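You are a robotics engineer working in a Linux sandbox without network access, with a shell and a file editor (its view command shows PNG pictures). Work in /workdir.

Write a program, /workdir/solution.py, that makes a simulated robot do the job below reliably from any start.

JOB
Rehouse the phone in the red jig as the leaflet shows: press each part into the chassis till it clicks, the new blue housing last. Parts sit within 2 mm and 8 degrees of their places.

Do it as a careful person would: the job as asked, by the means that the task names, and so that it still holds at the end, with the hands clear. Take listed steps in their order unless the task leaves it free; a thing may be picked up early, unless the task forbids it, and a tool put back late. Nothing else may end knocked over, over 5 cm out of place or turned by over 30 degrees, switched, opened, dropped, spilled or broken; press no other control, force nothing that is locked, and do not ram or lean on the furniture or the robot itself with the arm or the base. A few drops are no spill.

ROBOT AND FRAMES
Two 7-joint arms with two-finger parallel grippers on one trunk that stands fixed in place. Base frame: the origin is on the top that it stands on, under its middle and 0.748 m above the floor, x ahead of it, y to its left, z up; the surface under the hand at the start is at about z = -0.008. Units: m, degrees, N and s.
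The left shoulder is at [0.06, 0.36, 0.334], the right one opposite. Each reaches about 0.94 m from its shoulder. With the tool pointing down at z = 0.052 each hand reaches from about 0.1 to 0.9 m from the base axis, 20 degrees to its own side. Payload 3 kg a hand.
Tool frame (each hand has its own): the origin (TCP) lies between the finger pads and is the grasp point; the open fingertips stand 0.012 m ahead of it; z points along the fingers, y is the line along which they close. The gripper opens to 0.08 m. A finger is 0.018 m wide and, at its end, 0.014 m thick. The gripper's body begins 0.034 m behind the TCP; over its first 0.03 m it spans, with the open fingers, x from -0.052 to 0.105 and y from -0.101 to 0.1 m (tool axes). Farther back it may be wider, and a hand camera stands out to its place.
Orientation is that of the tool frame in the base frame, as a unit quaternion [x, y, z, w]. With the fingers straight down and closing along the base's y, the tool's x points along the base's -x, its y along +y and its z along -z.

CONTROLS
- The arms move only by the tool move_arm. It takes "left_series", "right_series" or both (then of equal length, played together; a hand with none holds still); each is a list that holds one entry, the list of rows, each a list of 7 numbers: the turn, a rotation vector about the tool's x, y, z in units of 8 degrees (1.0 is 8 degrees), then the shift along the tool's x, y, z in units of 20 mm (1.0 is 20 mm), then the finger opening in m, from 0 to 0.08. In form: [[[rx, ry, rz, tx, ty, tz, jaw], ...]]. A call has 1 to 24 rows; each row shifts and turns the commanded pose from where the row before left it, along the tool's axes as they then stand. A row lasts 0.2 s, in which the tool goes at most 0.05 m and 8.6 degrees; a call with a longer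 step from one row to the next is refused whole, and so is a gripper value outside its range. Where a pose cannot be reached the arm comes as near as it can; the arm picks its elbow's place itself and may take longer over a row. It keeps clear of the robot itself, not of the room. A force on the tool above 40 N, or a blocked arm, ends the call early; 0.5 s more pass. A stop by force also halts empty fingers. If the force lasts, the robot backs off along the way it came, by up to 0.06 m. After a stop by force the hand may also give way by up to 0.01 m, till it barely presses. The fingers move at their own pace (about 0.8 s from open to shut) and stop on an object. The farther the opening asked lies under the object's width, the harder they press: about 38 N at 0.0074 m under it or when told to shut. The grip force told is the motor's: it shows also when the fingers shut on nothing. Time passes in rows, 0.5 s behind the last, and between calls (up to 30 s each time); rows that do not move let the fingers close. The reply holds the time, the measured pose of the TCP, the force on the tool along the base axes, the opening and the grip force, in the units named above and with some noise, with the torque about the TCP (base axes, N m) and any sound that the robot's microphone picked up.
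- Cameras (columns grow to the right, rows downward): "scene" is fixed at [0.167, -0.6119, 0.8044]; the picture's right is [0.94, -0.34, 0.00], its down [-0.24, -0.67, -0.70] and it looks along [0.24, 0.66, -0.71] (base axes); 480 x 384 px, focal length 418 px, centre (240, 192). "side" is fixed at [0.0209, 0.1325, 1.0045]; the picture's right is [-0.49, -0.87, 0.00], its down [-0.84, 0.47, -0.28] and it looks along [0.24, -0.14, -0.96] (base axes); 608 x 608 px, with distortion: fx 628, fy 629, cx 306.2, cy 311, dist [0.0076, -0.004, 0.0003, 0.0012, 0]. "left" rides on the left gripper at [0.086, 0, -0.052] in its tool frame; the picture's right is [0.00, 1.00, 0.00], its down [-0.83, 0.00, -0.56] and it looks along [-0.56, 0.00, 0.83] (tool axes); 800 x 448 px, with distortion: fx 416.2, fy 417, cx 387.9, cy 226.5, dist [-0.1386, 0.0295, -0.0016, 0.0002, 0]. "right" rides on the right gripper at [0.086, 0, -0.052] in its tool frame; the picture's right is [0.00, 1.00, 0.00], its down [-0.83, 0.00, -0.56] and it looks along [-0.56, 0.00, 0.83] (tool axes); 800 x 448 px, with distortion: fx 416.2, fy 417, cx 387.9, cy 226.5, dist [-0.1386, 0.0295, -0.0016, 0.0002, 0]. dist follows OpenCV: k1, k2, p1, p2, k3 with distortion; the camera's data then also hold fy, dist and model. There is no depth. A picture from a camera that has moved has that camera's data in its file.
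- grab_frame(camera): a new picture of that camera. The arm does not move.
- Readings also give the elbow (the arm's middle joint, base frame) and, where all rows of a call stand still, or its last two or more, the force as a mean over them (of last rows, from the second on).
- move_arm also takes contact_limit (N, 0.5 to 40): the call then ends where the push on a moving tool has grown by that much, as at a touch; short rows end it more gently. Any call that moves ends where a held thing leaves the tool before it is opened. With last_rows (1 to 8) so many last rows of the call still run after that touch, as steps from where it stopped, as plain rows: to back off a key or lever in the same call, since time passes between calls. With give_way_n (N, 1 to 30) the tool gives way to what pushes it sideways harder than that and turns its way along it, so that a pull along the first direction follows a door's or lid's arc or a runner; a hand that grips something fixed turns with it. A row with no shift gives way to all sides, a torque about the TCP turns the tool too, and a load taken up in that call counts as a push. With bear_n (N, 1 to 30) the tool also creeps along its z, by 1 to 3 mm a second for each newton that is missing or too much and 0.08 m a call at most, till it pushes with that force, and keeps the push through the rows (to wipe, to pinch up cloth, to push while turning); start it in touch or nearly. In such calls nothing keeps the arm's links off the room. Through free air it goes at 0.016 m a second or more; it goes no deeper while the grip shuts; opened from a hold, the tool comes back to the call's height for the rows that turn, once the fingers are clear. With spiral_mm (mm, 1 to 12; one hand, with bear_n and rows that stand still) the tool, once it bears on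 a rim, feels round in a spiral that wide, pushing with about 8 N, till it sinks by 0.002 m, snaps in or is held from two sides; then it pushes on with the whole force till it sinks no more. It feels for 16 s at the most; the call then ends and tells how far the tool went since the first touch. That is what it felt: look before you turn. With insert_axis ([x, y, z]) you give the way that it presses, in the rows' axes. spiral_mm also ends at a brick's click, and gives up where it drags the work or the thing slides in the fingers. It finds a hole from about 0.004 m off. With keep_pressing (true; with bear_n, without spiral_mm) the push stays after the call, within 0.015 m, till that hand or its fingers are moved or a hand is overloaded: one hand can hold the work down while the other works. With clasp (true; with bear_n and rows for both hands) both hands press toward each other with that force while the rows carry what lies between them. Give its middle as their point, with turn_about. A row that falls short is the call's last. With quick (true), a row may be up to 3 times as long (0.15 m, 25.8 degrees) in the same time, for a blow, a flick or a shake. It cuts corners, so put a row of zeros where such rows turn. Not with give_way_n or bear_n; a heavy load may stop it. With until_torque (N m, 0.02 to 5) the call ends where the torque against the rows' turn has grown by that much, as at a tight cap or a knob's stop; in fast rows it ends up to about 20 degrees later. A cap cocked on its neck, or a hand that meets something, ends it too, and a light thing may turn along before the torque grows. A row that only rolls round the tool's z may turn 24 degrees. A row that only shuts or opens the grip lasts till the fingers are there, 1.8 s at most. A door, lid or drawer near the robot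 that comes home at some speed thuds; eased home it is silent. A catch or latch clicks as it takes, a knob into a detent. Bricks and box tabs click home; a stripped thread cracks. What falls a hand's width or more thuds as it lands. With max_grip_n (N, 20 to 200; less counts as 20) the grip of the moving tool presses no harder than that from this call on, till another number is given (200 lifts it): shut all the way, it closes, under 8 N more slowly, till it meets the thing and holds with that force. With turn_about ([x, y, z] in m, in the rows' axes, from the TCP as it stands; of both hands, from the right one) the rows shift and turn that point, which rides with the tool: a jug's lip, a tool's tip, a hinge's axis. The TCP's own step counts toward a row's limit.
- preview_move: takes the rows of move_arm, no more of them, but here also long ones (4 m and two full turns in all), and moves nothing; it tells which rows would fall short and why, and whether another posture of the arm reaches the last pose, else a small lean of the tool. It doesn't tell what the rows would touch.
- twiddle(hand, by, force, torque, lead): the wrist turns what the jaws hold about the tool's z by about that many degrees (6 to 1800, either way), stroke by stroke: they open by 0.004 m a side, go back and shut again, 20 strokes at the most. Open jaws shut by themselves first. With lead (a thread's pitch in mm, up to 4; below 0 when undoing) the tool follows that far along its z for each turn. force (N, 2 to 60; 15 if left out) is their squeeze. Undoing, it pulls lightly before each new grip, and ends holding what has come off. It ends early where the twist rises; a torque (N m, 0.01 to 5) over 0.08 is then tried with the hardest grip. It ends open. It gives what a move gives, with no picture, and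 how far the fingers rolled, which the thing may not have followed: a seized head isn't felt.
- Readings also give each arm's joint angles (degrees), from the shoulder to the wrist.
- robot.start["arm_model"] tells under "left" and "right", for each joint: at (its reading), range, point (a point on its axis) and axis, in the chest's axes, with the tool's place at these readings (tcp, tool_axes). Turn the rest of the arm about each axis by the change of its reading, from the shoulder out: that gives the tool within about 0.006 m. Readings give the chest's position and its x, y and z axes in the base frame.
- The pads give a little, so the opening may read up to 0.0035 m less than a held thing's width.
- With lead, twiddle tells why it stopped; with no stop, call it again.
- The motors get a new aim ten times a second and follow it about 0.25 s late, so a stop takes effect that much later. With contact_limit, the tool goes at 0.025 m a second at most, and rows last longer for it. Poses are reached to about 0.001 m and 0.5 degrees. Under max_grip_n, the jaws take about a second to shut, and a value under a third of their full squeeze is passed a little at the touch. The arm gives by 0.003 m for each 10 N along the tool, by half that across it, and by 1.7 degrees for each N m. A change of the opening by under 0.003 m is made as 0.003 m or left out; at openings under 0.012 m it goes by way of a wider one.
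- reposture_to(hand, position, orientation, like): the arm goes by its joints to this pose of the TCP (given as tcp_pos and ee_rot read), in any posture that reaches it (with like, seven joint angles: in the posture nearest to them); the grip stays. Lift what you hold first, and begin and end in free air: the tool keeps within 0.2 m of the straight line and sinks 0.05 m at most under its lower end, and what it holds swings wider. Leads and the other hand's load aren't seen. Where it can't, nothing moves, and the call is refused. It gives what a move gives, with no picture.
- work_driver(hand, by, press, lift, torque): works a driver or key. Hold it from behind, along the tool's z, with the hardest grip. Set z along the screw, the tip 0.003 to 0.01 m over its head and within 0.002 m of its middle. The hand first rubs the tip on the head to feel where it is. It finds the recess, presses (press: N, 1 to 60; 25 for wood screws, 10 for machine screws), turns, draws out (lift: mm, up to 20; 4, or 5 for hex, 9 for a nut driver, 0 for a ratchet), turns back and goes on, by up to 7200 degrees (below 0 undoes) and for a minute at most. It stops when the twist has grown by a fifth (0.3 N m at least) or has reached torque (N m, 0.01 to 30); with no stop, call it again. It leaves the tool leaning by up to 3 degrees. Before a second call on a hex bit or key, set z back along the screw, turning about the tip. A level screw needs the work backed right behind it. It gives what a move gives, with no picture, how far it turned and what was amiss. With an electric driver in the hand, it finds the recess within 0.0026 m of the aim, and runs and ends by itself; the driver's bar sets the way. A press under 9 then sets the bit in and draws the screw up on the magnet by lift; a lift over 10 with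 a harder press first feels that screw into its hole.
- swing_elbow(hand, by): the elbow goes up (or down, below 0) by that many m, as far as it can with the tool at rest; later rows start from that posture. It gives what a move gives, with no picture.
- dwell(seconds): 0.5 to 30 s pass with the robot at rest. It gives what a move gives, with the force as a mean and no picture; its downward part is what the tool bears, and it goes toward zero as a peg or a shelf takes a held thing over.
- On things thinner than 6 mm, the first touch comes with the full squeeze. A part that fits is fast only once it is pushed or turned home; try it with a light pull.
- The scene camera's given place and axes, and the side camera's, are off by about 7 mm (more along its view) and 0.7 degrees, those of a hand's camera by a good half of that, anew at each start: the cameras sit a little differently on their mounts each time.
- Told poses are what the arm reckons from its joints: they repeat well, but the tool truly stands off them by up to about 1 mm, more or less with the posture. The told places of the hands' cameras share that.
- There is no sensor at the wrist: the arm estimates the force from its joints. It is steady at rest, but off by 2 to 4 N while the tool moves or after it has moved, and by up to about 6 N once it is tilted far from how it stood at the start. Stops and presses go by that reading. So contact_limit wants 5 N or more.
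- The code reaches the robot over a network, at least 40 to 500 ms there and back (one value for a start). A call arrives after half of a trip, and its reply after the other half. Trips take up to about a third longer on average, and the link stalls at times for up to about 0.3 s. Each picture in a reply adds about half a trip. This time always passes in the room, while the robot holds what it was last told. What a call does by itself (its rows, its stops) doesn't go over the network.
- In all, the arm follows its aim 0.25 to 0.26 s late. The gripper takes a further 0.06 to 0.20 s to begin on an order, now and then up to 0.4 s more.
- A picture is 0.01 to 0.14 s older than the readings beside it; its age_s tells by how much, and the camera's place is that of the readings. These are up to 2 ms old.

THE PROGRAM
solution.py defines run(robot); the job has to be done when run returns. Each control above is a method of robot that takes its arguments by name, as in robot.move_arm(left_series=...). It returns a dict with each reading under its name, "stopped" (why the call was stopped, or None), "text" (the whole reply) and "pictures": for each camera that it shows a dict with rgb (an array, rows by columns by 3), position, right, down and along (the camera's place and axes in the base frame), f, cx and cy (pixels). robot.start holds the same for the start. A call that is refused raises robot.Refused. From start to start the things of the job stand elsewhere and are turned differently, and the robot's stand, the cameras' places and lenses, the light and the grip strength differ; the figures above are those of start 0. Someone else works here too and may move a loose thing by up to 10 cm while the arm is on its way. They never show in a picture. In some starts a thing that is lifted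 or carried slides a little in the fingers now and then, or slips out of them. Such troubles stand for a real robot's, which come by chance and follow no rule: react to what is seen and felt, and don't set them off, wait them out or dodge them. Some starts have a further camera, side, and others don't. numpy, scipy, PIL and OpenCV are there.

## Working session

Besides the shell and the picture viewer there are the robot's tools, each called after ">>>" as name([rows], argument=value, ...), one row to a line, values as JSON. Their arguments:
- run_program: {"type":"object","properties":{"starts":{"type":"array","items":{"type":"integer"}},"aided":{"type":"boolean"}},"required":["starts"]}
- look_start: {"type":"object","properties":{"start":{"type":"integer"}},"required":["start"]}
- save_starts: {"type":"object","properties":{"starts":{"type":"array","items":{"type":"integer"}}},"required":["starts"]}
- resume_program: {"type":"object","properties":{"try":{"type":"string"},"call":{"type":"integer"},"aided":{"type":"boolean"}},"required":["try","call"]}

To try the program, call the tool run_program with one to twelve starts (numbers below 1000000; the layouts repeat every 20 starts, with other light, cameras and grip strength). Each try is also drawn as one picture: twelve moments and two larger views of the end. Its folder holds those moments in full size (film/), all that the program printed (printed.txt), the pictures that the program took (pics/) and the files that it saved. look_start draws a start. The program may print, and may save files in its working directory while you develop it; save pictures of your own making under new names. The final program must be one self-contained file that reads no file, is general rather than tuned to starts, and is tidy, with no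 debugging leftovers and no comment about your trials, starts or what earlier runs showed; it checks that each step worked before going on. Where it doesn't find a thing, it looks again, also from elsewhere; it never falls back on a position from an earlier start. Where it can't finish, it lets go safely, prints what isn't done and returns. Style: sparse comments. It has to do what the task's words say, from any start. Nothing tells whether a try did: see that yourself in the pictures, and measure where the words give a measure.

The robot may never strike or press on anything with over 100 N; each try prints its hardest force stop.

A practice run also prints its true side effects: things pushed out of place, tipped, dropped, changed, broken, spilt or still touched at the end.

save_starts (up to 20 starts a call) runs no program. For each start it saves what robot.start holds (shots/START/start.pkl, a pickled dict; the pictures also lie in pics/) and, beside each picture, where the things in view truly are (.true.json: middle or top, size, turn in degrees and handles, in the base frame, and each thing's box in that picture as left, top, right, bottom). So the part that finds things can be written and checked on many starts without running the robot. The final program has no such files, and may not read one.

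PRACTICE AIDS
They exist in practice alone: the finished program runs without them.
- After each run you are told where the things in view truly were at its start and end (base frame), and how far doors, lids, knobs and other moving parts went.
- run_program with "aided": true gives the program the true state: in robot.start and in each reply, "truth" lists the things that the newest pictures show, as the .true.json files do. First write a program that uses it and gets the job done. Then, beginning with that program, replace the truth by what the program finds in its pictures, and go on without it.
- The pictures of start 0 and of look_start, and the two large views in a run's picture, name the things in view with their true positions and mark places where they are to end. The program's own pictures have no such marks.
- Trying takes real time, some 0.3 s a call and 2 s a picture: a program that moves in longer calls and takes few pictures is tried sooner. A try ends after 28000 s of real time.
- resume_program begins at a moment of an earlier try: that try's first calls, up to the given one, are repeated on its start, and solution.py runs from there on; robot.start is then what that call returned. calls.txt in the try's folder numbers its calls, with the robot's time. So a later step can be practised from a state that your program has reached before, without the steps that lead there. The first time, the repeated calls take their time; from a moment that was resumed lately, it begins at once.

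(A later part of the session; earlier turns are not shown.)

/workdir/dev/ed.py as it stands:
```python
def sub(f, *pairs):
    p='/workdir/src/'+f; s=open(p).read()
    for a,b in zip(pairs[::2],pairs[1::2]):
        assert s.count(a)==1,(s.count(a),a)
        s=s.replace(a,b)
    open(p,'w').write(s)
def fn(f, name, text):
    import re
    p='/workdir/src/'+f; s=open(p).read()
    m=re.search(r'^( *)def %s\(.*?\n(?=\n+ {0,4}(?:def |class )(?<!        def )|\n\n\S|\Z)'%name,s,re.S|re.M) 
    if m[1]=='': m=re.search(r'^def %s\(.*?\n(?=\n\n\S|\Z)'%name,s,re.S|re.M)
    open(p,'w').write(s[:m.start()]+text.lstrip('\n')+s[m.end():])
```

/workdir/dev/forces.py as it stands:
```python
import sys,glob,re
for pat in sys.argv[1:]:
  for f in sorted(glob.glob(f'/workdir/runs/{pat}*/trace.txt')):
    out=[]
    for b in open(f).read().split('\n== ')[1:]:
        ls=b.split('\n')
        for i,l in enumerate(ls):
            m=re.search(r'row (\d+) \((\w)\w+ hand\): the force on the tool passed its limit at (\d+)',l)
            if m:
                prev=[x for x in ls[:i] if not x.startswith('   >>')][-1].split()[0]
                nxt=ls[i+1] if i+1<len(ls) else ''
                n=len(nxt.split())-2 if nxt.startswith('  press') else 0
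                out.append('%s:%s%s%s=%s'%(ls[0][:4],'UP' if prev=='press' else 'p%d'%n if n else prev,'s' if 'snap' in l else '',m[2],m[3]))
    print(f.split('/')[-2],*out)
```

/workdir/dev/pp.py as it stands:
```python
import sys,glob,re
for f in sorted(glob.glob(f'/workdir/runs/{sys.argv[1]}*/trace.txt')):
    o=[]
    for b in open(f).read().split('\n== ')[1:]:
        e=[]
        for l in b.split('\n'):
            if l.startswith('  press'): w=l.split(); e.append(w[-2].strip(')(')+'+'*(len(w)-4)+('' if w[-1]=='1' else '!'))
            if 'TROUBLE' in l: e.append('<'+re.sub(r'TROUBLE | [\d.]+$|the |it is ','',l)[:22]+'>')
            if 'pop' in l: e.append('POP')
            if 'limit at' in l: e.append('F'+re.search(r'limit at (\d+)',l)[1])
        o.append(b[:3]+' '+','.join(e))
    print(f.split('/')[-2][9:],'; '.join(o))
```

```bash
cd /workdir && cat src/a_head.py src/d_arm.py src/z_trace.py build.sh
```

```text
"""Rehouses the phone in the red jig. Lengths are in mm, angles in degrees, poses are 4x4 matrices."""
import re
from collections import namedtuple
from contextlib import suppress
from functools import partial
from itertools import chain, product

import cv2
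import numpy as np
from scipy.ndimage import gaussian_filter1d
from scipy.spatial.transform import Rotation

COLOURS = dict(black=(45, 45, 48), metal=(170, 172, 172), white=(195, 195, 192), gold=(195, 150, 55),
               red=(175, 40, 38), orange=(195, 110, 45), green=(55, 110, 85), navy=(50, 62, 105),
               blue=(40, 88, 195), yellow=(205, 165, 30), teal=(48, 118, 128))

# What a part looks like from above, layer on layer. x is to the right, y toward the phone's top, z up from its foot:
# (colour, colour around it, x, y, width, length, corner radius, foot z, top z)
LOOKS = {
    'socket board': [('green', None, 0, 0, 51.5, 11.1, 5.55, .7, 1.1), ('metal', 'green', 0, -1.7, 8, 7.5, 0, 3.8, 3.8),
                     ('white', 'green', 21, 1, 5, 4, 0, 1.8, 1.8)],
    'logic board': [('navy', None, 0, 0, 51.4, 27, 1.8, .8, 1), ('metal', 'navy', -6, 0, 20.9, 16.9, 0, 3.75, 3.75),
                    ('white', 'navy', 21, -9, 6, 5, 0, 1.8, 1.8)],
    'jack': [('white', None, 0, 0, 8, 10, 0, .2, 5), ('gold', 'white', -2, 0, 1, 6, 0, 5.15, 5.15),
             ('gold', 'white', 2, 0, 1, 6, 0, 5.15, 5.15)],
    'earpiece': [('black', None, 0, 0, 14, 10, 0, .4, 4.3), ('gold', 'black', 0, 0, 12.1, 8.1, 1.2, 4.6, 4.6),
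                 ('black', 'gold', 0, 0, 8.8, 2.9, 1.45, 4.7, 4.7)],
    'camera': [('metal', None, 0, 0, 10, 10, 0, 5, 5), ('black', 'metal', 0, 0, 8.2, 8.2, 4.1, 5.2, 6.7)],
    'loudspeaker': [('black', None, 0, 0, 28, 10, 0, .4, 4.8), ('metal', 'black', 0, 0, 15.1, 8.1, 1.2, 5, 5)]
    + [('black', 'metal', x, 0, .9, 5, 0, 5.1, 5.1) for x in (-4, -2, 0, 2, 4)],
    'motor': [('metal', None, 0, 0, 9.8, 9.8, 4.9, 3.9, 3.9), ('red', 'metal', 0, 0, 6.9, 6.9, 3.45, 4.2, 4.2)],
    'link strip': [('orange', None, 0, 0, 9, 79, 0, 3.7, 3.7), ('metal', 'orange', 0, 35.5, 8, 7, 0, 3.85, 3.85),
                   ('metal', 'orange', 0, -35.5, 8, 7, 0, 3.85, 3.85)],
    'battery': [('white', None, 0, 0, 40, 48, 1.7, .6, 5.3), ('yellow', 'white', 0, 19.5, 38.3, 7.2, 0, 5.8, 5.8)],
    'shield': [('black', None, 0, 0, 51.4, 27, 1.7, 4.7, 4.7), ('orange', 'black', 0, 9.55, 46.1, 4.1, 0, 5, 5),
               ('white', 'black', -17, -5, 8.15, 8.15, 0, 5, 5)],
    'housing': [('blue', None, 0, 0, 57.8, 122.9, 8.2, -.3, 7.6), ('white', 'blue', -17, 51, 13.1, 13.1, 6.55, 8.6, 8.6),
                ('black', 'white', -17, 51, 9.5, 9.5, 4.75, 8.6, 8.6)],
}

# seat: in the chassis's frame; grip: where the fingers take it, in its own frame; press: a point on its top;
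# jaws: the fingertips' height and the gripped width for each turn of the hand against the part;
# slide, skew: how far off its middle, and how far askew, it may be gripped where room is short.
Part = namedtuple('Part', 'seat grip press jaws slide skew', defaults=[7, 0])
Grip = namedtuple('Grip', 'hand turn skew width jaw')


def boxy(height, width, length=None):
    return {turn: (height, size) for turn, size in zip((-180, -90, 0, 90, 180), (width, length) * 3) if size}


def circular(height, width):
    return dict.fromkeys(range(-180, 181, 15), (height, width))


PARTS = {  # in the leaflet's order
    'socket board': Part((0, -52.7, 2.95), (0, -1.7), (0, -1.7, 3.9), boxy(1.8, 8.8, 7.5)),
    'logic board': Part((0, 30.57, 2.95), (-6, 0), (1, 0, 4.1), boxy(2.3, 21, 17), 10),
    'earpiece': Part((0, 51.12, 2.95), (0, 0), (0, 0, 4.6), boxy(1.6, 14, 10)),
    'jack': Part((17, 51.12, 2.95), (0, 0), (0, 0, 5.1), boxy(2.5, 8, 10)),
    'camera': Part((-17, 51.12, 2.95), (0, 0), (0, 0, 6.8), circular(5.3, 8.4) | boxy(2.8, 10, 10)),
    'motor': Part((-20.75, -40.07, 2.95), (0, 0), (0, 0, 4.1), circular(1.6, 9.8)),
    'loudspeaker': Part((.3, -40.07, 2.95), (0, 0), (0, 0, 4.9), boxy(2.2, 28, 10)),
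    'link strip': Part((21, -15.1, 3.3), (0, 0), (0, 0, 3.8), boxy(1.5, 9), 36),
    'battery': Part((-5.7, -9, 2.95), (0, 0), (0, 0, 5.7), boxy(3, 40, 48), 18),
    'shield': Part((0, 30.57, 4), (0, 0), (0, 0, 5), boxy(2.2, 51.4, 27), 14),
    'housing': Part((0, 0, 2.95), (0, 0), (0, 0, 8.4), boxy(3, 58), 45, 22),
}
TIPPY = 'jack', 'motor'  # these tilt in their pockets unless they are pressed flat
TIP = 12  # from the tool's centre to the fingertips
PUSHES = (0, 4), (1, 6), (2, 8), (3, 8, 8), (3, 7, 9.5, 9.5, 9.5)  # depths aimed at; the arm gives 1 mm for each 3.3 N
TABLE, MAT, PEDESTAL = -9.3, -3.3, 3.7  # levels in the chassis's frame
# The table, the jig's plate and brackets, the chassis's ribs and rim: x, y, top, width, length
BENCH = [(0, 0, TABLE, 3000, 3000), (0, 0, .7, 93.4, 158.4), (0, -57, 3.7, 72, 23), (0, 57, 3.7, 72, 23), (0, 0, 4.3, 56, 121),
         (-27.5, 0, 5.5, 3, 115), (27.5, 0, 5.5, 3, 115), (0, -60, 5.5, 50, 3), (0, 60, 5.5, 50, 3)]


class Trouble(Exception):
    """A step did not work."""


class Lost(Exception):
    """A part is nowhere to be seen."""


class Cramped(Trouble):
    """The hand cannot get at a part."""


def above(T, x=0., y=0., z=0., turn=0., pitch=0.):
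    """The tool with its fingertips' lowest edge at a point of T, closing along T's x, its camera on the side of T's -y."""
    return T @ pose(x, y, z, 90 + turn, pitch) @ pose(-7 * np.sign(pitch), 0, TIP) @ np.diag([-1., 1, -1, 1])


HIGH_VIEW, LOW_VIEW = pose(z=-90), pose(10, 0, -16)  # where the hand looks from before a grip


def between(A, B, share):
    T = np.eye(4)
    T[:3, :3] = A[:3, :3] @ Rotation.from_rotvec(share * stride(A, B)[0], degrees=True).as_matrix()
    T[:3, 3] = A[:3, 3] + np.round(share * (B[:3, 3] - A[:3, 3]), 1)
    return T


def stride(A, B):
    """The turn and the shift from A to B, in A's axes."""
    T = inv(A) @ B
    return Rotation.from_matrix(T[:3, :3]).as_rotvec(degrees=True), T[:3, 3]


class Arm:
    def __init__(self, robot, name):
        self.robot, self.name, self.side = robot, name, 1 if name == 'left' else -1
        self.base = np.array(robot.start['arm_model'][name]['point'][0][:2]) * 1000
        self.mount, self.told_mounts, self.clicks = np.eye(4), [], 0
        self.dice = np.random.default_rng(0)
        self.read(robot.start)
        self.aim, self.jaw = self.at, 80

    def read(self, reply):
        self.at = pose(*np.array(reply[self.name + '_tcp_pos']) * 1000)
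        self.at[:3, :3] = Rotation.from_quat(reply[self.name + '_ee_rot']).as_matrix()
        self.gap = reply[self.name + '_finger_gap'] * 1000
        self.force = np.array(reply[self.name + '_ft_force'])
        self.joints = reply[self.name + '_joint angles']
        heard = ''.join(re.findall('heard.*', reply['text']))
        self.clicks += heard.count('snap') - heard.count('pop')
        self.reply = reply; trace_reply(self, reply)  #D

    def series(self, poses):
        steps = [stride(A, B) for A, B in zip(poses, poses[1:])]
        return {self.name + '_series': [[np.r_[turn / 8, shift / 20, self.jaw / 1000].tolist() for turn, shift in steps]]}

    def play(self, *targets, jaw=None, rest=0, step=40):
        """Aims at the targets in turn, in straight lines. Tells whether the arm was free to follow."""
        self.jaw = self.jaw if jaw is None else float(np.clip(jaw, 0, 80))
        poses = [self.aim]
        for target in targets:
            start = poses[-1]
            turn, shift = map(np.linalg.norm, stride(start, target))
            n = max(1, int(np.ceil(max(turn / 8, shift / step) - .02)))
            poses += [between(start, target, (i + 1) / n) for i in range(n)]
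        poses += poses[-1:] * rest
        for i in range(0, len(poses) - 1, 24):
            reply = self.robot.move_arm(max_grip_n=20, **self.series(poses[i:i + 25]))
            self.read(reply)
            self.aim = poses[i:i + 25][-1]
            if reply['stopped'] or re.search('measured one|out of reach', reply['text']):
                self.aim = self.at
                return False
        return True

    def arrived(self):
        turn, shift = map(np.linalg.norm, stride(self.aim, self.at))
        return turn < 1.2 and shift < 1.6

    def move(self, *targets, jaw=None, rest=2, step=40):
        """Moves through free air. After a touch the robot may have changed its own aim, which is made up for here."""
        free = self.play(*targets, jaw=jaw, rest=rest, step=step)
        for _ in range(3):
            if free and not self.arrived():
                trace('  late', stride(self.aim, self.at), self.force)  #D
                free = self.play(rest=1)
            if free and self.arrived():
                return
            if not free or np.linalg.norm(self.force) > 10:
                break
            trace('  RESYNC', stride(self.aim, self.at), self.force)  #D
            self.aim = self.at
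            free = self.play(targets[-1], rest=2, step=5)
        raise Trouble(f'the {self.name} arm was stopped')

    def swing(self, target):
        """Poses on an arc round the arm's own foot."""
        (r0, a0), (r1, a1) = ((np.hypot(x, y), np.arctan2(y, x)) for x, y in (T[:2, 3] - self.base for T in (self.aim, target)))
        poses = []
        for share in np.linspace(0, 1, int(abs(a1 - a0) / .4) + 2)[1:]:
            angle = a0 + share * (a1 - a0)
            poses.append(between(self.aim, target, share))
            poses[-1][:2, 3] = self.base + (r0 + share * (r1 - r0)) * np.array([np.cos(angle), np.sin(angle)])
        return poses

    def outward(self, hand):
        """From the arm's foot to its wrist, seen from above."""
        return apply(hand, (0, 0, -207))[:2] - self.base

    def eased(self, hand):
        """Close to its own foot the arm has to lean the hand outward."""
        x, y = self.outward(hand)
        lean = np.clip((340 - np.hypot(x, y)) / 3.6, 0, 40) / np.hypot(x, y)
        leant = hand.copy()
        leant[:3, :3] = Rotation.from_rotvec([-y * lean, x * lean, 0], degrees=True).as_matrix() @ hand[:3, :3]
        return leant

    def raise_elbow(self):
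        if abs(self.joints[1]) > 12 and abs(self.joints[2]) > 35:
            old = self.reply[self.name + '_joint angles']  #D
            with suppress(self.robot.Refused):
                self.read(self.robot.swing_elbow(hand=self.name, by=.3))
            trace('  elbow', old, self.reply[self.name + '_joint angles'])  #D

    def settle(self, target, within, tries=6):
        """The arm lands a little differently each time: tries till x, y, z and yaw are within their bounds."""
        bias = np.zeros(6)
        for i in range(tries):
            miss = numbers(inv(self.at @ pose(z=TIP)) @ target @ pose(z=TIP))
            if np.all(abs(miss[:4]) <= np.multiply(within, 1 + i / tries)) or self.force[2] > 4:
                break
            bias += .4 * np.clip(miss, -1, 1)
            if not self.play(target @ pose(*bias + self.dice.uniform(-1, 1, 6) * [.2, .2, .1, .05, .15, .15])):
                raise Trouble(f'the {self.name} arm was stopped')
        trace('   settle', i, miss)  #D

    def grip(self, jaw):
        for _ in range(4):
            before = self.gap
            if self.play(jaw=jaw, rest=1) and (abs(self.gap - self.jaw) < 1 or abs(self.gap - before) < .5):
                break

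    def reaches(self, *targets):
        try:
            text = self.robot.preview_move(**self.series([self.aim, *targets]))['text']
        except self.robot.Refused:
            return False
        self.why = trace_why(text, len(targets))  #D
        return 'every row is in reach' in text

    def look(self):
        picture = self.robot.grab_frame(camera=self.name)['pictures'][self.name]
        view = View(picture, self.mount, gap=self.gap)
        self.told_mounts.append(numbers(inv(self.at) @ view.told))
        view.hand = view.told @ inv(pose(*np.median(self.told_mounts, 0)))
        trace_view(self, view, picture)  #D
        return view


import pickle, sys
np.set_printoptions(precision=2, suppress=True, linewidth=200)
LOG, LINES, CALLS = [], [], [0]
def trace(*a): LINES.append(' '.join(map(str, a)))
def trace_reply(arm, r):
    CALLS[0] += 1
    x = [l for l in r['text'].split('\n') if not l.startswith(('clock', 'left_', 'right_', 'chest', 'left joints', 'right joints', 'head pan', 'stops so far'))]
    if x and r['clock'] > 0: trace('   >>', r['clock'], x, arm.force)
def trace_view(arm, view, picture):
    LOG.append(dict(tag=sys._getframe(2).f_code.co_name, name=sys._getframe(2).f_locals.get('name'), arm=arm.name, pic=picture, hand=view.hand, gap=view.gap, mount=arm.mount, chassis=getattr(sys._getframe(2).f_locals.get('self'), 'chassis', None), t=arm.reply['clock']))
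def trace_end():
    for l in LOG: l['pic'] = dict(l['pic'], rgb=cv2.imencode('.jpg', l['pic']['rgb'], [cv2.IMWRITE_JPEG_QUALITY, 97, cv2.IMWRITE_JPEG_SAMPLING_FACTOR, cv2.IMWRITE_JPEG_SAMPLING_FACTOR_444])[1])
    pickle.dump(LOG, open('log.pkl', 'wb')); open('trace.txt', 'w').write('\n'.join(LINES) + '\n')
def trace_why(t, n):
    m = re.search(r'short: row ([\d, ]+) \(row \d+: (.*?); short by ([\d.]+) m and ([\d.]+)', t)
    if not m: return t[:100]
    why = 'B' if 'body' in m[2] else 'O' if 'other arm' in m[2] else 'j' + ''.join(re.findall(r'\d', m[2].split('(')[0])) if 'joint' in m[2] else 'S' if 'itself' in m[2] else m[2]
    return '%s%s:%d%s' % (''.join('eglhtuvwxyz'[min(n - int(r), 10)] for r in m[1].split(',')), why, float(m[3]) * 1000, '' if 'another posture' in t else '!')
#!/bin/bash
cd /workdir
if [ "$1" = final ]; then cat src/[a-e]_*.py | grep -v '#D$' > solution.py; else cat src/*.py > solution.py; fi
python3 -m py_compile solution.py && wc -l solution.py
```

```bash
cd /workdir && cat src/b_see.py src/c_models.py
```

```text
def pose(x=0., y=0., z=0., yaw=0., pitch=0., roll=0.):
    T = np.eye(4)
    T[:3, :3] = Rotation.from_euler('ZYX', [yaw, pitch, roll], degrees=True).as_matrix()
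    T[:3, 3] = x, y, z
    return T


def numbers(T):
    return np.r_[T[:3, 3], Rotation.from_matrix(T[:3, :3]).as_euler('ZYX', degrees=True)]


def level(T, z):
    """A pose laid flat at height z."""
    return pose(*T[:2, 3], z, numbers(T)[3])


def apply(T, points):
    return np.asarray(points, float) @ T[:3, :3].T + T[:3, 3]


def best(candidates):
    return max(candidates, key=lambda candidate: candidate[0])


def wrap(angle, period=360):
    return (angle + period / 2) % period - period / 2


inv = np.linalg.inv


def contrast(inside, outside):
    """The way the colour changes across an edge; between two bright colours only the hue is dependable."""
    if outside is None:
        return np.zeros(3)
    colours = np.array([COLOURS[inside], COLOURS[outside]], float)
    step = colours[1] - colours[0]
    if colours.max(1).min() > 150:
        step -= step.mean()
    return step / np.linalg.norm(step)


def line(start, end, normal, foot, top, step, pitch=1.5):
    """Edge samples, a row each: x, y, outward normal, foot z, top z, colour step along the normal (zero: any)."""
    n = max(2, round(np.linalg.norm(np.subtract(end, start)) / pitch))
    xy = np.linspace(start, end, 2 * n + 1)[1::2]
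    return np.c_[xy, np.tile([*normal, foot, top, *step], (n, 1))]


def outline(colour, around, x, y, width, length, radius, foot, top):
    step, pitch, rows = contrast(colour, around), np.sqrt(width + length) / 6, []
    half = np.array([width, length]) / 2
    straight = half - max(radius, .4)
    for k, normal in enumerate(np.array([[1, 0], [0, 1], [-1, 0], [0, -1]])):
        across = np.array([-normal[1], normal[0]])
        middle, reach = (x, y) + half * normal, straight * across
        if np.linalg.norm(reach) > .3:
            rows.append(line(middle - reach, middle + reach, normal, foot, top, step, pitch))
        for a in np.linspace(k, k + 1, 2 * round(1.5 * radius / pitch) + 1)[1::2] * np.pi / 2:
            ray = np.array([np.cos(a), np.sin(a)])
            rows.append([[*((x, y) + (half - radius) * (normal + across) + radius * ray), *ray, foot, top, *step]])
    return np.vstack(rows)


class View:
    """A picture with its camera's model."""

    def __init__(self, picture, mount=None, hand=None, gap=None):
        self.image = picture['rgb'].astype(np.float32)
        self.told = np.eye(4)
        self.told[:3, :3] = Rotation.from_matrix(np.array([picture[k] for k in ('right', 'down', 'along')]).T).as_matrix()
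        self.told[:3, 3] = np.array(picture['position']) * 1000
        self.focal = np.array([picture['f'], picture.get('fy', picture['f'])])
        self.centre = np.array([picture['cx'], picture['cy']])
        self.lens = picture.get('dist', np.zeros(5))
        self.hand, self.gap = hand, gap
        self.camera = self.told if mount is None else self.told @ mount

    def pixels(self, points):
        """Where points given in the camera's frame show."""
        xy = np.clip(points[..., :2] / np.maximum(points[..., 2:], 1), -1.6, 1.6)
        x, y = xy[..., 0], xy[..., 1]
        k1, k2, p1, p2, k3 = self.lens
        r = x * x + y * y
        gain = 1 + r * (k1 + r * (k2 + r * k3))
        bent = [x * gain + 2 * p1 * x * y + p2 * (r + 2 * x * x), y * gain + p1 * (r + 2 * y * y) + 2 * p2 * x * y]
        return np.stack(bent, -1) * self.focal + self.centre

    def shows(self, points, margin=4):
        """Which points, given in the camera's frame, are in the picture and not behind a finger."""
        uv = self.pixels(points)
        inside = np.all((uv > margin) & (uv < np.array(self.image.shape[1::-1]) - 1 - margin), -1)
        if self.hand is not None:
            to_hand = inv(self.hand) @ self.camera
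            eye, points = to_hand[:3, 3], apply(to_hand, points)
            for x in (9.5, 3, -3, -9.5):
                share = (eye[0] - x) / np.maximum(eye[0] - points[..., 0], 1e-3)
                hit = eye + (points - eye) * share[..., None]
                side = abs(hit[..., 1]) - self.gap / 2
                inside &= ~((share < 1) & (hit[..., 2] < 13) & (side > -.7) & (side < 17 + np.maximum(-hit[..., 2], 0)))
        return inside

    def plan(self, T, half, grain):
        """The plane z = 0 of T as seen from above, and which of it shows."""
        x, y = np.meshgrid(*(np.arange(-n, n + 1) * grain for n in np.round(np.divide(half, grain))))
        points = apply(inv(self.camera) @ T, np.stack([x, y, 0 * x], -1))
        return cv2.remap(self.image, self.pixels(points).astype(np.float32), None, cv2.INTER_LINEAR,
                         borderMode=cv2.BORDER_REPLICATE), self.shows(points)

    def edges(self, model, T, radius, hidden=True):
        """Finds the model's edges within radius pixels; T is its pose in the camera's frame."""
        eye = inv(T)[:3, 3]
        facing = ((eye[:2] - model[:, :2]) * model[:, 2:4]).sum(1) > 0
        points = np.c_[model[:, :2], np.where(facing, model[:, 4], model[:, 5])]
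        keep = ~np.isnan(points[:, 2])
        if hidden:
            keep &= self.shows(apply(T, np.nan_to_num(points)))
        model, points = model[keep], points[keep]
        if not len(model):
            return points, np.zeros((0, 2)), np.zeros((0, 2)), np.zeros(0)
        outward = np.c_[model[:, 2:4], np.zeros(len(model))]
        uv = self.pixels(apply(T, points))
        along = self.pixels(apply(T, points + .1 * np.cross(outward, [0, 0, 1]))) - uv
        along /= np.linalg.norm(along, axis=1, keepdims=True) + 1e-12
        normal = along[:, ::-1] * [1, -1]
        normal *= np.sign((normal * (self.pixels(apply(T, points + .1 * outward)) - uv)).sum(1, keepdims=True))
        offsets = np.arange(-radius - 2, radius + 2.01, .25)
        rays = uv[:, None] + normal[:, None] * offsets[:, None]
        profile = sum(cv2.remap(self.image, (rays + k * along[:, None]).astype(np.float32), None, cv2.INTER_LINEAR,
                                borderMode=cv2.BORDER_REPLICATE) for k in (-1, 0, 1)) / 3
        slope = 4 * gaussian_filter1d(profile, 2.8, axis=1, order=1)
        step = model[:, None, 6:9]
        strength = np.where(step.any(2), (slope * step).sum(2), np.linalg.norm(slope, axis=2))
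        inner = strength[:, 8:-8]
        peaks = np.where((inner >= strength[:, 7:-9]) & (inner >= strength[:, 9:-7]), inner, 0)
        best = (peaks * (1 - .5 * (offsets[8:-8] / radius) ** 2)).argmax(1)
        rows = np.arange(len(best))
        a, b, c = (strength[rows, best + k] for k in (7, 8, 9))
        offset = offsets[best + 8] + .25 * np.clip(.5 * (a - c) / (a - 2 * b + c - 1e-9), -1, 1)
        return points, uv + normal * offset[:, None], normal, np.clip((peaks[rows, best] - 3) / 5, 0, 1)


def fit(scene, spread, radii):
    """Fits the numbers x, of about the given spread, so that the edges of scene(x) lie on those in the pictures.

    scene(x) lists (view, edge model, pose in the camera's frame, whether fingers can hide it).
    Returns x and, for each entry, how many edge samples matched and how many should show.
    """
    spread = np.array(spread, float)
    x = np.zeros(len(spread))
    for radius in radii:
        found = [view.edges(model, T, radius, hidden) for view, model, T, hidden in scene(x * spread)]

        def misses(x):
            return [((view.pixels(apply(T, points)) - uv) * normal).sum(1)
                    for (view, _, T, _), (points, uv, normal, _) in zip(scene(x * spread), found)]

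        miss = np.concatenate(misses(x))
        slopes = np.array([(np.concatenate(misses(x + d)) - miss) * 1e3 for d in np.eye(len(x)) / 1e3]).T
        trust, step = np.concatenate([f[3] for f in found]), np.zeros(len(x))
        for scale in np.geomspace(radius, max(radius / 5, .4), 6):
            weight = trust / (scale ** 2 + (miss + slopes @ step) ** 2)
            step = -np.linalg.solve(slopes.T * weight @ slopes + np.eye(len(x)), slopes.T * weight @ miss + x)
        x = x + step
    return x * spread, np.array([[(f[3] * (abs(m) < .9)).sum(), len(m)] for f, m in zip(found, misses(x))])


def chassis_edges():
    floor, rib, rim = 2.95, 4.55, 5.5
    to_floor, to_jig = contrast('black', 'metal'), np.array([.7, -.7, 0])
    rows = [line((-10, side * 61.4), (10, side * 61.4), (0, side), 0, 3.5, to_jig, 1) for side in (-1, 1)]
    rows += [line((side * 28.85, -42), (side * 28.85, 42), (side, 0), 0, 3.5, to_jig, 2) for side in (-1, 1)]
    across = [(-58.6, 1, -19, 19, rim), (-46.81, -1, -24, 14, rib), (-45.37, 1, -12, 13, rib), (-34.78, -1, -12, 13, rib),
              (-33.35, 1, -24, 13, rib), (15.32, -1, -24, 13, rib), (16.75, 1, -24, 14, rib), (44.39, -1, -24, 24, rib)]
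    lengthwise = [(-26.06, 1, -31, 42, rim), (26.06, -1, -50, 42, rim), (14.65, -1, -31, 14, rib), (16.03, 1, -44, 15, rib),
                  (-15.45, -1, -43, -36, rib), (-14.04, 1, -43, -36, rib)]
    for left, right in (-22.34, -11.72), (-7.35, 7.35), (12.72, 21.34):
        across += [(45.81, 1, left + 1, right - 1, rib), (56.43, -1, left + 1, right - 1, rib)]
        lengthwise += [(left, 1, 48, 54, rib), (right, -1, 48, 54, rib)]
    rows += [line((a, y), (b, y), (0, side), floor, top, to_floor) for y, side, a, b, top in across]
    rows += [line((x, a), (x, b), (side, 0), floor, top, to_floor) for x, side, a, b, top in lengthwise]
    return np.vstack(rows)


def finger_edges(side):
    """The back and the end of a pad, on the finger's face toward the camera."""
    return np.vstack([line((side * 9.42, -5), (side * 9.42, 8), (side, 0), 0, 0, contrast('black', 'white'), .6),
                      line((side * 2.5, 9.5), (side * 8.5, 9.5), (0, 1), 0, 0, contrast('black', 'white'), .3)])


FINGERS = {side: finger_edges(side) for side in (-1, 1)}
EDGES = {name: np.vstack([outline(*layer) for layer in layers]) for name, layers in LOOKS.items()}
CHASSIS = chassis_edges()
JIG = outline('red', 'white', 0, 0, 93.4, 158.4, 5, np.nan, 0)
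JIG[:, 6:] = -.7, .7, 0


def covers(name, points, margin=0):
    """Which points, given in a part's frame, lie over or under it."""
    return np.all(abs(points[..., :2]) < np.array(LOOKS[name][0][4:6]) / 2 + margin, -1)


def phone_edges(names):
    """The edges of the chassis with these parts in it."""
    model = CHASSIS
    for name in names:
        x, y, z = PARTS[name].seat
        model = np.vstack([model[~covers(name, model[:, :2] - (x, y), 1)], EDGES[name] + [x, y, 0, 0, z, z, 0, 0, 0]])
    return model[model[:, 6:].any(1)]


def drawing(name, surface, grain):
    half = np.round((np.array(LOOKS[name][0][4:6]) / 2 + 3) / grain).astype(int)
    x, y = np.meshgrid(*(np.arange(-3 * n - 1, 3 * n + 2) * grain / 3 for n in half))
    image = np.full((*x.shape, 3), surface, np.float32)
    for colour, _, cx, cy, width, length, radius, _, _ in LOOKS[name]:
        corner = np.maximum([abs(x - cx) - width / 2 + radius, abs(y - cy) - length / 2 + radius], 0)
        image[np.hypot(*corner) <= radius] = COLOURS[colour]
    return cv2.GaussianBlur(cv2.resize(image, tuple(2 * half + 1), interpolation=cv2.INTER_AREA), (0, 0), .8)


def drawings(name, *surfaces):
    """Templates of a part on a mat and on other surfaces."""
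    return [partial(drawing, name, surface) for surface in (COLOURS['teal'], *surfaces)]


def snapshot(view, name, T):
    """A template cut out of a picture."""
    return lambda grain: view.plan(T @ pose(z=LOOKS[name][0][8]), np.divide(LOOKS[name][0][4:6], 2), grain)[0]


def spot(view, name, guess, reach, turn, others=(), templates=None):
    """The best likeness of a part within reach and turn of a guess, off the other parts: (score, pose)."""
    size, top = np.hypot(*LOOKS[name][0][4:6]), LOOKS[name][1][8]
    plane = guess @ pose(z=top)
    grain = max((view.camera[2, 3] - plane[2, 3]) / view.focal[0], size / 90, reach / 400)
    image, shown = view.plan(plane, [reach + size / 2 + 5] * 2, grain)
    turn = min(turn, dict(motor=0, camera=44).get(name, turn))
    side, steps = len(image), int(np.ceil(turn * (size + 8) / 420))
    points = np.dstack([*(np.indices(shown.shape)[::-1] - side // 2) * grain, np.zeros(shown.shape)])
    for other, T in others:
        shown &= ~covers(other, apply(inv(T) @ plane, points))
    models, found = [template(grain) for template in templates or drawings(name)], [(-1, guess)]
    for yaw in np.linspace(-turn, turn, 2 * steps + 1):
        M = cv2.getRotationMatrix2D((side // 2, side // 2), yaw, 1)
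        turned, valid = (cv2.warpAffine(a, M, (side, side)) for a in (image, shown.astype(np.uint8)))
        left, up, width, height = cv2.boundingRect(valid)
        turned, valid = (a[up:up + height, left:left + width] for a in (turned, valid))
        for model in models:
            rows, columns = model.shape[:2]
            if height < rows or width < columns:
                continue
            inner = np.s_[rows // 2:height - rows // 2, columns // 2:width - columns // 2]
            mean = cv2.blur(turned, (columns, rows))[inner]
            variance = (cv2.blur(turned ** 2, (columns, rows))[inner] - mean ** 2).sum(2)
            tint, expected = model.mean((0, 1)), model.var((0, 1)).sum()
            score = cv2.matchTemplate(turned, model, cv2.TM_CCOEFF) / (rows * columns)
            score /= np.sqrt(expected * np.maximum(variance, expected / 4))
            cosine = mean @ tint / (np.linalg.norm(mean, axis=2) * np.linalg.norm(tint) + 1)
            score = (score - 1.5 * np.maximum(np.arccos(np.minimum(cosine, 1)) - .12, 0)) * valid[inner]
            _, peak, _, (x, y) = cv2.minMaxLoc(score)
            shift = np.array([x + left + columns // 2, y + up + rows // 2]) - side // 2
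            found.append((peak, plane @ pose(yaw=yaw) @ pose(*shift * grain, -top)))
    return best(found)
```

```bash
cd /workdir && cat src/c_more.py src/d_room.py; python3 dev/pp.py 050; python3 dev/forces.py 050
```

```text
def locate(views, model, guess, spread, radii=(6, 4, 2.5, 1.5)):
    """Refines a pose in the base frame. Returns the least share of the edges that matched in a view, and the pose."""
    def scene(x):
        T, drifts = guess @ pose(*x[:len(spread)]), np.r_[x[len(spread):], 0, 0, 0].reshape(-1, 3)
        return [(view, model, inv(view.camera) @ pose(*drift) @ T, True) for view, drift in zip(views, drifts)]

    x, count = fit(scene, spread + [.05] * 3 * (len(views) - 1), radii)
    return min(count[:, 0] / np.maximum(count[:, 1], 20)), guess @ pose(*x[:len(spread)])


def surfaces(view):
    """The colours of the jig, the chassis and the table."""
    return COLOURS['red'], COLOURS['metal'], np.median(view.image, (0, 1))


def patches(view, colour, z):
    """The red or teal patches at height z: (pose, width, length)."""
    origin = pose(300, 0, z)
    image, shown = view.plan(origin, (450, 950), 2)
    r, g, b = np.moveaxis(image / (image.sum(2, keepdims=True) + 20), 2, 0)
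    mask = shown & (r - g > .15 if colour == 'red' else (np.minimum(g, b) - r > .11) & (abs(g - b) < .09))
    mask = cv2.morphologyEx(mask.astype(np.uint8), cv2.MORPH_CLOSE, np.ones((5, 5)))
    for contour in cv2.findContours(mask, cv2.RETR_EXTERNAL, cv2.CHAIN_APPROX_SIMPLE)[0]:
        (x, y), (width, length), yaw = cv2.minAreaRect(contour)
        if width > length:
            width, length, yaw = length, width, yaw + 90
        yield origin @ pose(2 * x - 450, 2 * y - 950, 0, wrap(yaw + 90, 180) - 90), 2 * width, 2 * length


def find_jig(views):
    found = [(30 - abs(width - 93) - abs(length - 158), T) for view in views for T, width, length in patches(view, 'red', 5)]
    return best(found + [(0, None)])[1]


def relief(a, b):
    """Points on what two views show that were taken side by side."""
    if (inv(a.camera) @ b.camera)[0, 3] < 0:
        a, b = b, a
    u, v = np.meshgrid(np.arange(-560, 440), np.arange(-230, 230))
    base = (inv(a.camera) @ b.camera)[:3, 3]
    axes = a.camera[:3, :3] @ Rotation.from_rotvec(np.cross([1, 0, 0], base / base[0])).as_matrix()
    rays = np.stack([u / 420, v / 420, np.ones(u.shape)], -1) @ axes.T
    images = [cv2.remap(view.image, view.pixels(rays @ view.camera[:3, :3]).astype(np.float32), None,
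                        cv2.INTER_LINEAR).astype(np.uint8) for view in (a, b)]
    shift = cv2.StereoSGBM_create(32, 128, 5, P1=600, P2=2400, disp12MaxDiff=1, uniquenessRatio=20,
                                  speckleWindowSize=100, speckleRange=1).compute(*images) / 16
    good = (shift > 32) & (abs(cv2.Sobel(images[0], cv2.CV_32F, 1, 0)).max(2) > 60)
    points = a.camera[:3, 3] + rays[good] * (420 * base[0] / shift[good])[:, None]
    return points[a.shows(apply(inv(a.camera), points)) & b.shows(apply(inv(b.camera), points))]


def locate_camera(views, jig):
    """Fits the fingers and the level jig. Returns the camera's error, the chassis and the share of its edges that matched."""
    mount = np.eye(4)

    def scene(x):
        items = []
        for view, drift in zip(views, (np.eye(4), pose(*x[10:16]))):
            to_camera = inv(view.told @ mount @ pose(*x[:6]))
            items += [(view, model, to_camera @ view.hand @ pose(8.85, side * view.gap / 2, 0, 90, 0, 90), False)
                      for side, model in FINGERS.items()]
            items += [(view, model, to_camera @ jig @ pose(*x[6:10]) @ drift, True) for model in models]
        return items

    for models, radii in ([JIG], (40, 20, 10, 5)), ([JIG, CHASSIS], (3, 2)), ([CHASSIS], (2, 1.5)):
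        x, count = fit(scene, [3] * 3 + [.4] * 3 + [5] * 4 + [.1] * 3 + [.02] * 3, radii)
        mount, jig = mount @ pose(*x[:6]), jig @ pose(*x[6:10])
    trace('calib', numbers(mount), numbers(jig)[:4], count[:, 0] / count[:, 1])  #D
    return mount, jig, count[-1, 0] / max(count[-1, 1], 20)


def locate_tilted(views, name, guess):
    """Fits a part that looks like the guess in the first view, but may lie higher, lower or tilted."""
    sight = guess[:3, 3] - views[0].camera[:3, 3]
    fits, radii = [], (10, 6, 4, 2.5, 1.5)
    for rise in range(6, -15, -3):
        start = pose(*sight * rise / sight[2]) @ guess
        fits.append(locate(views, EDGES[name], start, [2, 2, 2, 5], radii))
        for slopes in (0, 0), (-.4, 0), (.4, 0), (0, -.3), (0, .3):
            axes = guess[:3, :2].T + np.outer(slopes, sight / sight[2])
            start[:3, :3] = Rotation.align_vectors(axes, np.eye(3)[:2], np.square(LOOKS[name][0][4:6]))[0].as_matrix()
            share, found = locate(views, EDGES[name], start, [2, 2, 2, 5, 8, 8], radii)
            fits.append((share - .06, found))
    return best(fits)


def locate_stray(views, name, near, snapshot):
    """Finds a part that lies face up somewhere near a place. Returns how sure that is, and its pose."""
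    fits = []
    for templates, checked in (([snapshot], []), (drawings(name, *surfaces(views[0])), [])) * 3:
        _, guess = spot(views[0], name, near, 70, 85, checked, templates)
        checked.append((name, guess))
        share, found = locate_tilted(views, name, guess)
        likeness = max(spot(view, name, found, 0, 0, templates=[snapshot])[0] for view in views)
        trace('    cand %.2f %.2f' % (share, likeness))  #D
        fits.append((np.clip(likeness, share - .15, share + .1), found))
        if fits[-1][0] > .7:
            break
    return best(fits)


def locate_held(view, name, held, skew=0):
    """Refines a part's pose in the tool's frame across the line of sight, which is all that one picture tells well."""
    pivot, fits = pose(*apply(inv(held), (0, 0, TIP))[:2]), []
    for turn in np.linspace(0, skew, int(abs(skew) / 2) + 1):
        guess = held @ pivot @ pose(yaw=turn) @ inv(pivot)
        T = inv(view.camera) @ view.hand @ guess
        sight = inv(T)[:3, 3] / np.linalg.norm(T[:3, 3])
        sideways = np.cross(sight, [0, 0, 1]) / np.hypot(*sight[:2])
        across = np.array([sideways, np.cross(sight, sideways)])
        for spread, radii in (.5, (5, 3, 2, 1.5)), (2, (16, 10, 5, 3, 1.5)):
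            x, count = fit(lambda x: [(view, EDGES[name], T @ pose(*x[:2] @ across, x[2]), True)], [.5, spread, 1], radii)
            fits.append((*count[0], guess @ pose(*x[:2] @ across, x[2])))
    matched, shown, found = best(fits)
    trace('  held', numbers(inv(held) @ found)[:4], round(matched / max(shown, 20), 2))  #D
    return matched / max(shown, 20), found


def underside(width, jaw):
    """Points on the fingertips as they close from an opening to a width, and on the gripper's body and camera."""
    ys = np.outer((-1, 1), np.linspace(width / 2 + 1, jaw / 2 + 14, 6)).ravel()
    return np.array([*product((-7, -3.5, 0, 3.5, 7), ys, [TIP]), *product((-9, 9), ys, [TIP - 2]),
                     *product((-9, 0, 9), (-jaw / 2 - 22, jaw / 2 + 22), [-10]),
                     *product((-25, 25), range(-100, 101, 20), [-34]), *product((70, 105), range(-45, 46, 15), [-34])])


class Ground:
    """What stands on the table, as blocks with steep sides: (pose of the top, width, length)."""

    def __init__(self, blocks):
        self.frames = np.array([inv(T)[:3] for T, _, _ in blocks])
        self.halves = np.array([block[1:] for block in blocks])[..., None] / 2

    def depth(self, T, points):
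        """How far the points, given in the frame T, would have to rise to be clear of it."""
        local = self.frames @ T @ np.c_[points, np.ones(len(points))].T
        outside = np.maximum(abs(local[:, :2]) - self.halves, 0).max(1)
        return (-local[:, 2] - 5 * outside).max()


def block(name, T):
    return T @ pose(z=PARTS[name].press[2] - .3), *LOOKS[name][0][4:6]


def grips(name, stray, pitches=(0, -10, -18, 12, 24, 36)):
    """The ways to hold a part, and more of them for one that is off its pedestal: (cost, grip)."""
    part = PARTS[name]
    slides = np.linspace(-1, 1, 5) if stray else [0] + [1 if part.skew else .6] * (part.slide > 20)
    for turn, pitch, slide, skew, lift in product(part.jaws, pitches, slides, {0, part.skew, -part.skew}, range(1 + stray)):
        height, width = part.jaws[turn]
        if pitch and abs(slide) > .5 and part.slide < 15 or lift and height + lift > part.press[2] - 1.5:
            continue
        x, y, _ = apply(pose(*part.grip, 0, turn % 180), (0, slide * part.slide, 0))
        hand = above(np.eye(4), x, y, height + lift - (abs(pitch) / 4 if skew else 0), turn + skew, pitch)
        cost = abs(turn) / 60 + (turn % 90 > 0) + abs(pitch) / 8 + 1.5 * abs(slide) + abs(skew) / 3 + 2 * lift
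        yield cost, Grip(hand, turn + skew, skew, width, max(width + abs(skew) * .55 + 4, 13))


def way_out(name, place, ground):
    """The nearest pose that a part can slide to and be gripped at, and the ways to lay the shut fingers on it for that."""
    holds = [(grip.hand, underside(grip.width, grip.jaw + 6)) for _, grip in grips(name, True, [0]) if grip.turn % 90 == 0]
    x, y, top = PARTS[name].press
    touches = [(abs(turn) / 60 + abs(dx) / 4 + abs(dy) / 4, Grip(above(np.eye(4), x + dx, y + dy, top, turn), turn, 0, 0, 0))
               for turn, dx, dy in product(range(-90, 91, 15), (-6, 0, 6), (-6, 0, 6))]
    foot, fingers = EDGES[name][::2, :3] * (.9, .95, 0), underside(0, 0)
    give = max(ground.depth(place, foot), 0) + 1.5
    ways = {angle: [t for t in touches if ground.depth(place @ t[1].hand, fingers) < 0] for angle in np.radians(range(0, 360, 15))}
    for distance in range(4, 121, 4):
        for angle in ways:
            end = place @ pose(distance * np.cos(angle), distance * np.sin(angle))
            free = ways[angle] and ground.depth(end, foot) < give
            ways[angle] = [t for t in ways[angle] if free and ground.depth(end @ t[1].hand, fingers) < 0]
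            if ways[angle] and distance > 6 and any(ground.depth(end @ hand, points) < 0 for hand, points in holds):
                return end, ways[angle]
    raise Cramped('it is hemmed in')
124 soc 4; log 8+; ear 4; jac 4; cam 4; mot F40,4; lou 4; lin 4; bat 4; shi 8; hou 8
61 soc 4; log <right arm was stopped>,8; ear 6; jac 9.5+++!,8+; cam 4; mot 4; lou 4; lin 8; bat 4; shi 8; hou 8+
62 soc 4; log 8+; ear 4; jac F67,9.5+++; cam 8; mot 4; lou 6; lin 8; bat 4; shi 6; hou 8
66 soc 4; log 8+; ear 4; jac 8; cam 6; mot 4; lou 4; lin 4; bat <left arm was stopped>,6; shi 8; hou 8
68 soc 6; log 4; ear 4; jac 9.5+++; cam 4; mot F40,4; lou 4; lin 6; bat 4; shi 9.5+++!,9.5+++; hou 8+
99 soc 4; log 6; ear 4; jac 4; cam 4; mot 4; lou 4; lin 4; bat 4; shi 6; hou 6
050_start124 moto:p2sr=40
050_start61
050_start62 jack:p5sr=67
050_start66
050_start68 moto:p2sr=40
050_start99
```

```bash
cd /workdir && cat dev/t.sh dev/exp.py; ls -d */ ; ls runs 2>/dev/null | tail -8; for s in 61 62 68; do echo "--- $s"; dev/t.sh 050_start$s jack 30 230; done
```

```text
#!/bin/bash
# usage: t.sh run part [n]
awk -v p="== $2" 'index($0,p)==1{f=1;print;next} /^== /{f=0} f' /workdir/runs/$1/trace.txt | tr -s ' ' | sed 's/(the readings.*//; s/; the commanded.*//' | cut -c1-${4:-170} | head -${3:-40}
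# usage: exp.py run time body.py : builds solution.py that resumes with the logged calibration
from u import *
L=load(sys.argv[1]); t=float(sys.argv[2]); M={l['arm']:l['mount'] for l in L if l['t']<=t}
TM={l['arm']:numbers(inv(l['hand'])@View(l['pic']).told) for l in L}
ch=([l for l in L if l['t']>t+.2]+L[-1:])[0]['chassis']
s=''.join(open(f).read() for f in sorted(glob.glob('src/*.py')))
s+=f'''

def run(robot):
    robot.start.setdefault('arm_model', dict(left=dict(point=[[.06,.36]]), right=dict(point=[[.06,-.36]])))
    job = Job(robot); job.chassis = np.array({ch.tolist()})
    for a in [a for a in job.arms if a.name in {list(M)}]:
        a.mount = np.array({ {k:v.tolist() for k,v in M.items()} }[a.name]); a.told_mounts = [{ {k:v.tolist() for k,v in TM.items()} }[a.name]] * 9; a.jaw = min(a.gap, 80)
    try: body(job, *job.arms)
    finally: trace_end()
'''+open(sys.argv[3]).read()
open('solution.py','w').write(s)
__pycache__/
dev/
pics/
runs/
shots/
src/
src_old1/
src_old2/
src_old3/
start0/
v/
048_start62
049_start62
050_start124
050_start61
050_start62
050_start66
050_start68
050_start99
--- 61
== jack 208.1
 choose right 0 pitch 0 [0. 0. 2.5] 0.2 crowd 0.0 0.0 after 0 []
 chassis [ 0.41 -0.48 0. -0.14] 0.98
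 view 0.92 [-1.99 0.29 0. 2.93] 0.98
 sight [397.85 112.71 3.62 -98.12] 0.9 z over jig 3.51
 settle 5 [ 0.05 0.15 -0.52 0.33 -0.13 0.22]
 grip gap 7.0 [-0.6 -1.5 0. ] [ 0.06 0.09 -0.48]
 held [-0.17 0.19 0.26 -0.09] 1.0
 settle 0 [-0.26 -0.23 0.53 -0.16 0.2 -0.06]
 down [-0.2 0.07 2.72 -0.16 -0.07 0.32] [ 1.5 -0.5 1. ]
 chassis [-0.25 0.02 0.03 0.16] 0.96
 inspect [ 0.13 0.54 0. -0.86] 0.95
 settle 0 [-0.34 -0.35 0.7 -0.25 0.1 -0.35]
 settle 0 [-0.05 -0.23 0.8 -0.25 0.1 -0.35]
 settle 0 [-0.49 0.24 0.7 -0.25 0.1 -0.35]
 settle 0 [ 0.22 0.09 0.7 -0.25 0.1 -0.35]
 settle 0 [ 0.16 -0.31 0.9 -0.25 0.1 -0.35]
 press (3, 7, 9.5, 9.5, 9.5) 0
 chassis [-0.33 0.75 0.03 0.06] 0.96
 inspect [ 0.39 -0.05 0. -0.89] 0.87
 settle 0 [-0.08 -0.48 0.4 -0.31 -0.12 -0.11]
 settle 1 [-0.69 -0.44 0.9 0.15 -0.12 -0.11]
 settle 0 [-0.61 0.08 0.4 -0.31 -0.01 -0.11]
 settle 0 [-0.1 0.02 0.7 -0.31 -0.01 -0.11]
 >> 278.5 ['heard: snap'] [-0.5 -0.8 -1. ]
 press (3, 8, 8) 1
--- 62
== jack 180.8
 choose right 0 pitch 0 [0. 0. 2.5] 0.0 crowd 0.0 0.0 after 0 []
 chassis [-0.02 -0.06 0.02 0. ] 0.96
 view 0.89 [-0.47 0.69 0. 2.97] 0.97
 sight [275.1 152.69 3.43 -88.99] 0.98 z over jig 3.50
 settle 3 [0.42 0.04 0.37 0.02 0.12 0.23]
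 grip gap 7.0 [ 0.1 0.9 -1.6] [-0.29 -0.29 0.13]
 held [ 0.09 0.42 0.57 -0.03] 1.0
 settle 3 [ 0.37 0.44 0.01 -0.19 0.23 -0.23]
 down [-0.05 0.39 2.91 -0.19 -0.23 0.23] [ 1.3 1.4 -1.2]
 chassis [-0.14 0.25 0. 0.01] 0.93
 inspect [ 0.42 0.01 0. -1.16] 0.83
 settle 0 [ 0.04 -0.6 0.6 -0.15 0.11 -0. ]
 settle 0 [-0.26 -0.51 0.3 -0.15 0.11 -0. ]
 settle 0 [ 0.35 -0.69 0.1 -0.15 0.11 -0. ]
 settle 0 [-0.26 -0.61 0.5 -0.15 0.11 -0. ]
 settle 0 [ 0.04 -0.6 0.3 -0.15 0.11 -0. ]
 >> 230.5 ['heard: snap', 'stopped in row 6 (right hand): the force on the tool passed its limit at 67 N 
 press (3, 7, 9.5, 9.5, 9.5) 1
--- 68
== jack 178.2
 choose right 0 pitch 0 [0. 0. 2.5] 0.1 crowd 0.0 0.0 after 0 []
 chassis [-0.15 0.13 0.02 0.07] 0.96
 view 0.92 [0.19 0.6 0. 2.7 ] 0.95
 sight [346.34 138.27 9.88 -97.73] 0.84 z over jig 3.63
 settle 5 [-0.6 0.15 0.73 0.28 0.11 0.01]
 grip gap 7.0 [-0.4 0.9 0.8] [-0.1 0.45 -0.42]
 held [-0.41 0.09 0.1 0.13] 1.0
 settle 2 [ 0.34 0.21 -0.21 0.13 0.01 -0.32]
 down [-0.07 0.34 2.09 0.13 -0.32 0.01] [-2.2 -1.3 -0.9]
 chassis [ 0.07 -0.11 -0.01 -0.03] 0.94
 inspect [-0.04 0.21 0. -1.71] 0.98
 settle 1 [ 0.93 -0.31 0.11 -0.03 -0.34 -0. ]
 late (array([0. , 0.34, 0.03]), array([-1.4 , 0.91, 0.2 ])) [-0.1 -1.5 -0.8]
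 RESYNC (array([0. , 0.34, 0.03]), array([-1.4 , 0.91, 0.2 ])) [-0.1 -1.8 -0.7]
 settle 0 [-0.45 0.15 0.1 -0.04 0.23 -0.23]
 settle 0 [-0.65 0.55 0. -0.04 0.23 -0.23]
 settle 0 [-0.45 -0.15 0.2 -0.04 0.23 -0.23]
 settle 0 [-0.65 0.25 0.3 -0.04 0.23 -0.23]
 >> 237.8 ['heard: snap'] [-1.7 -0.2 -1.7]
 press (3, 7, 9.5, 9.5, 9.5) 1
```

```bash
cd /workdir && ls -t dev | head -12; cat $(ls -t dev/*.py | grep -v -e pp.py -e forces.py -e ed.py | head -1); for s in 61 62 68; do echo "--- $s"; grep -n grab runs/050_start$s/calls.txt | awk '{print}' | sed -n '20,30p' | cut -c1-90; done
```

```text
pp.py
t1.py
press.py
exp.py
srch2.py
forces.py
srch.py
dsum.py
mock_more.py
mock.py
drop.py
d6.py
from u import *
exec(open('/workdir/src/d_arm.py').read()); exec(open('/workdir/src/d_room.py').read())
ch=pose(268,-23,5.2,-96); place=pose(155,-232,8.9,-127); n='housing'
blocks=[(ch@pose(x,y,top),*s) for x,y,top,*s in BENCH]+[(level(place,5.2+MAT),170,185),(level(place,5.2+PEDESTAL+7),*np.multiply(LOOKS[n][0][4:6],.7))]
blocks+=[block(o,ch@pose(*PARTS[o].seat)) for o in PARTS if o!=n]
G=Ground(blocks); seat=ch@pose(*PARTS[n].seat)
for c,g in grips(n,False):
    if abs(g.turn)<30 and g.skew>=0: print(g.turn,'%.0f'%np.degrees(np.arcsin(g.hand[2,0])),round(g.hand[1,3]),[round(G.depth(T@g.hand,underside(g.width,g.jaw)),1) for T in (place,pose(z=2.2)@seat)],end=' | ')
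--- 61
95:95 132.2 s grab_frame
98:98 135.4 s grab_frame
100:100 137.2 s grab_frame
111:111 148.8 s grab_frame
118:118 156.1 s grab_frame
134:134 173.6 s grab_frame
137:137 177.6 s grab_frame
139:139 179.5 s grab_frame
147:147 189.9 s grab_frame
154:154 197.2 s grab_frame
168:168 211.8 s grab_frame
--- 62
114:114 153.1 s grab_frame
116:116 154.9 s grab_frame
125:125 165.5 s grab_frame
133:133 173.0 s grab_frame
145:145 184.4 s grab_frame
148:148 187.9 s grab_frame
150:150 189.7 s grab_frame
161:161 201.4 s grab_frame
170:170 209.9 s grab_frame
192:192 235.2 s grab_frame
195:195 239.1 s grab_frame
--- 68
101:101 148.3 s grab_frame
103:103 150.3 s grab_frame
111:111 161.0 s grab_frame
120:120 170.5 s grab_frame
131:131 182.2 s grab_frame
134:134 186.2 s grab_frame
136:136 188.2 s grab_frame
150:150 204.0 s grab_frame
158:158 212.6 s grab_frame
183:183 242.9 s grab_frame
186:186 248.3 s grab_frame
```

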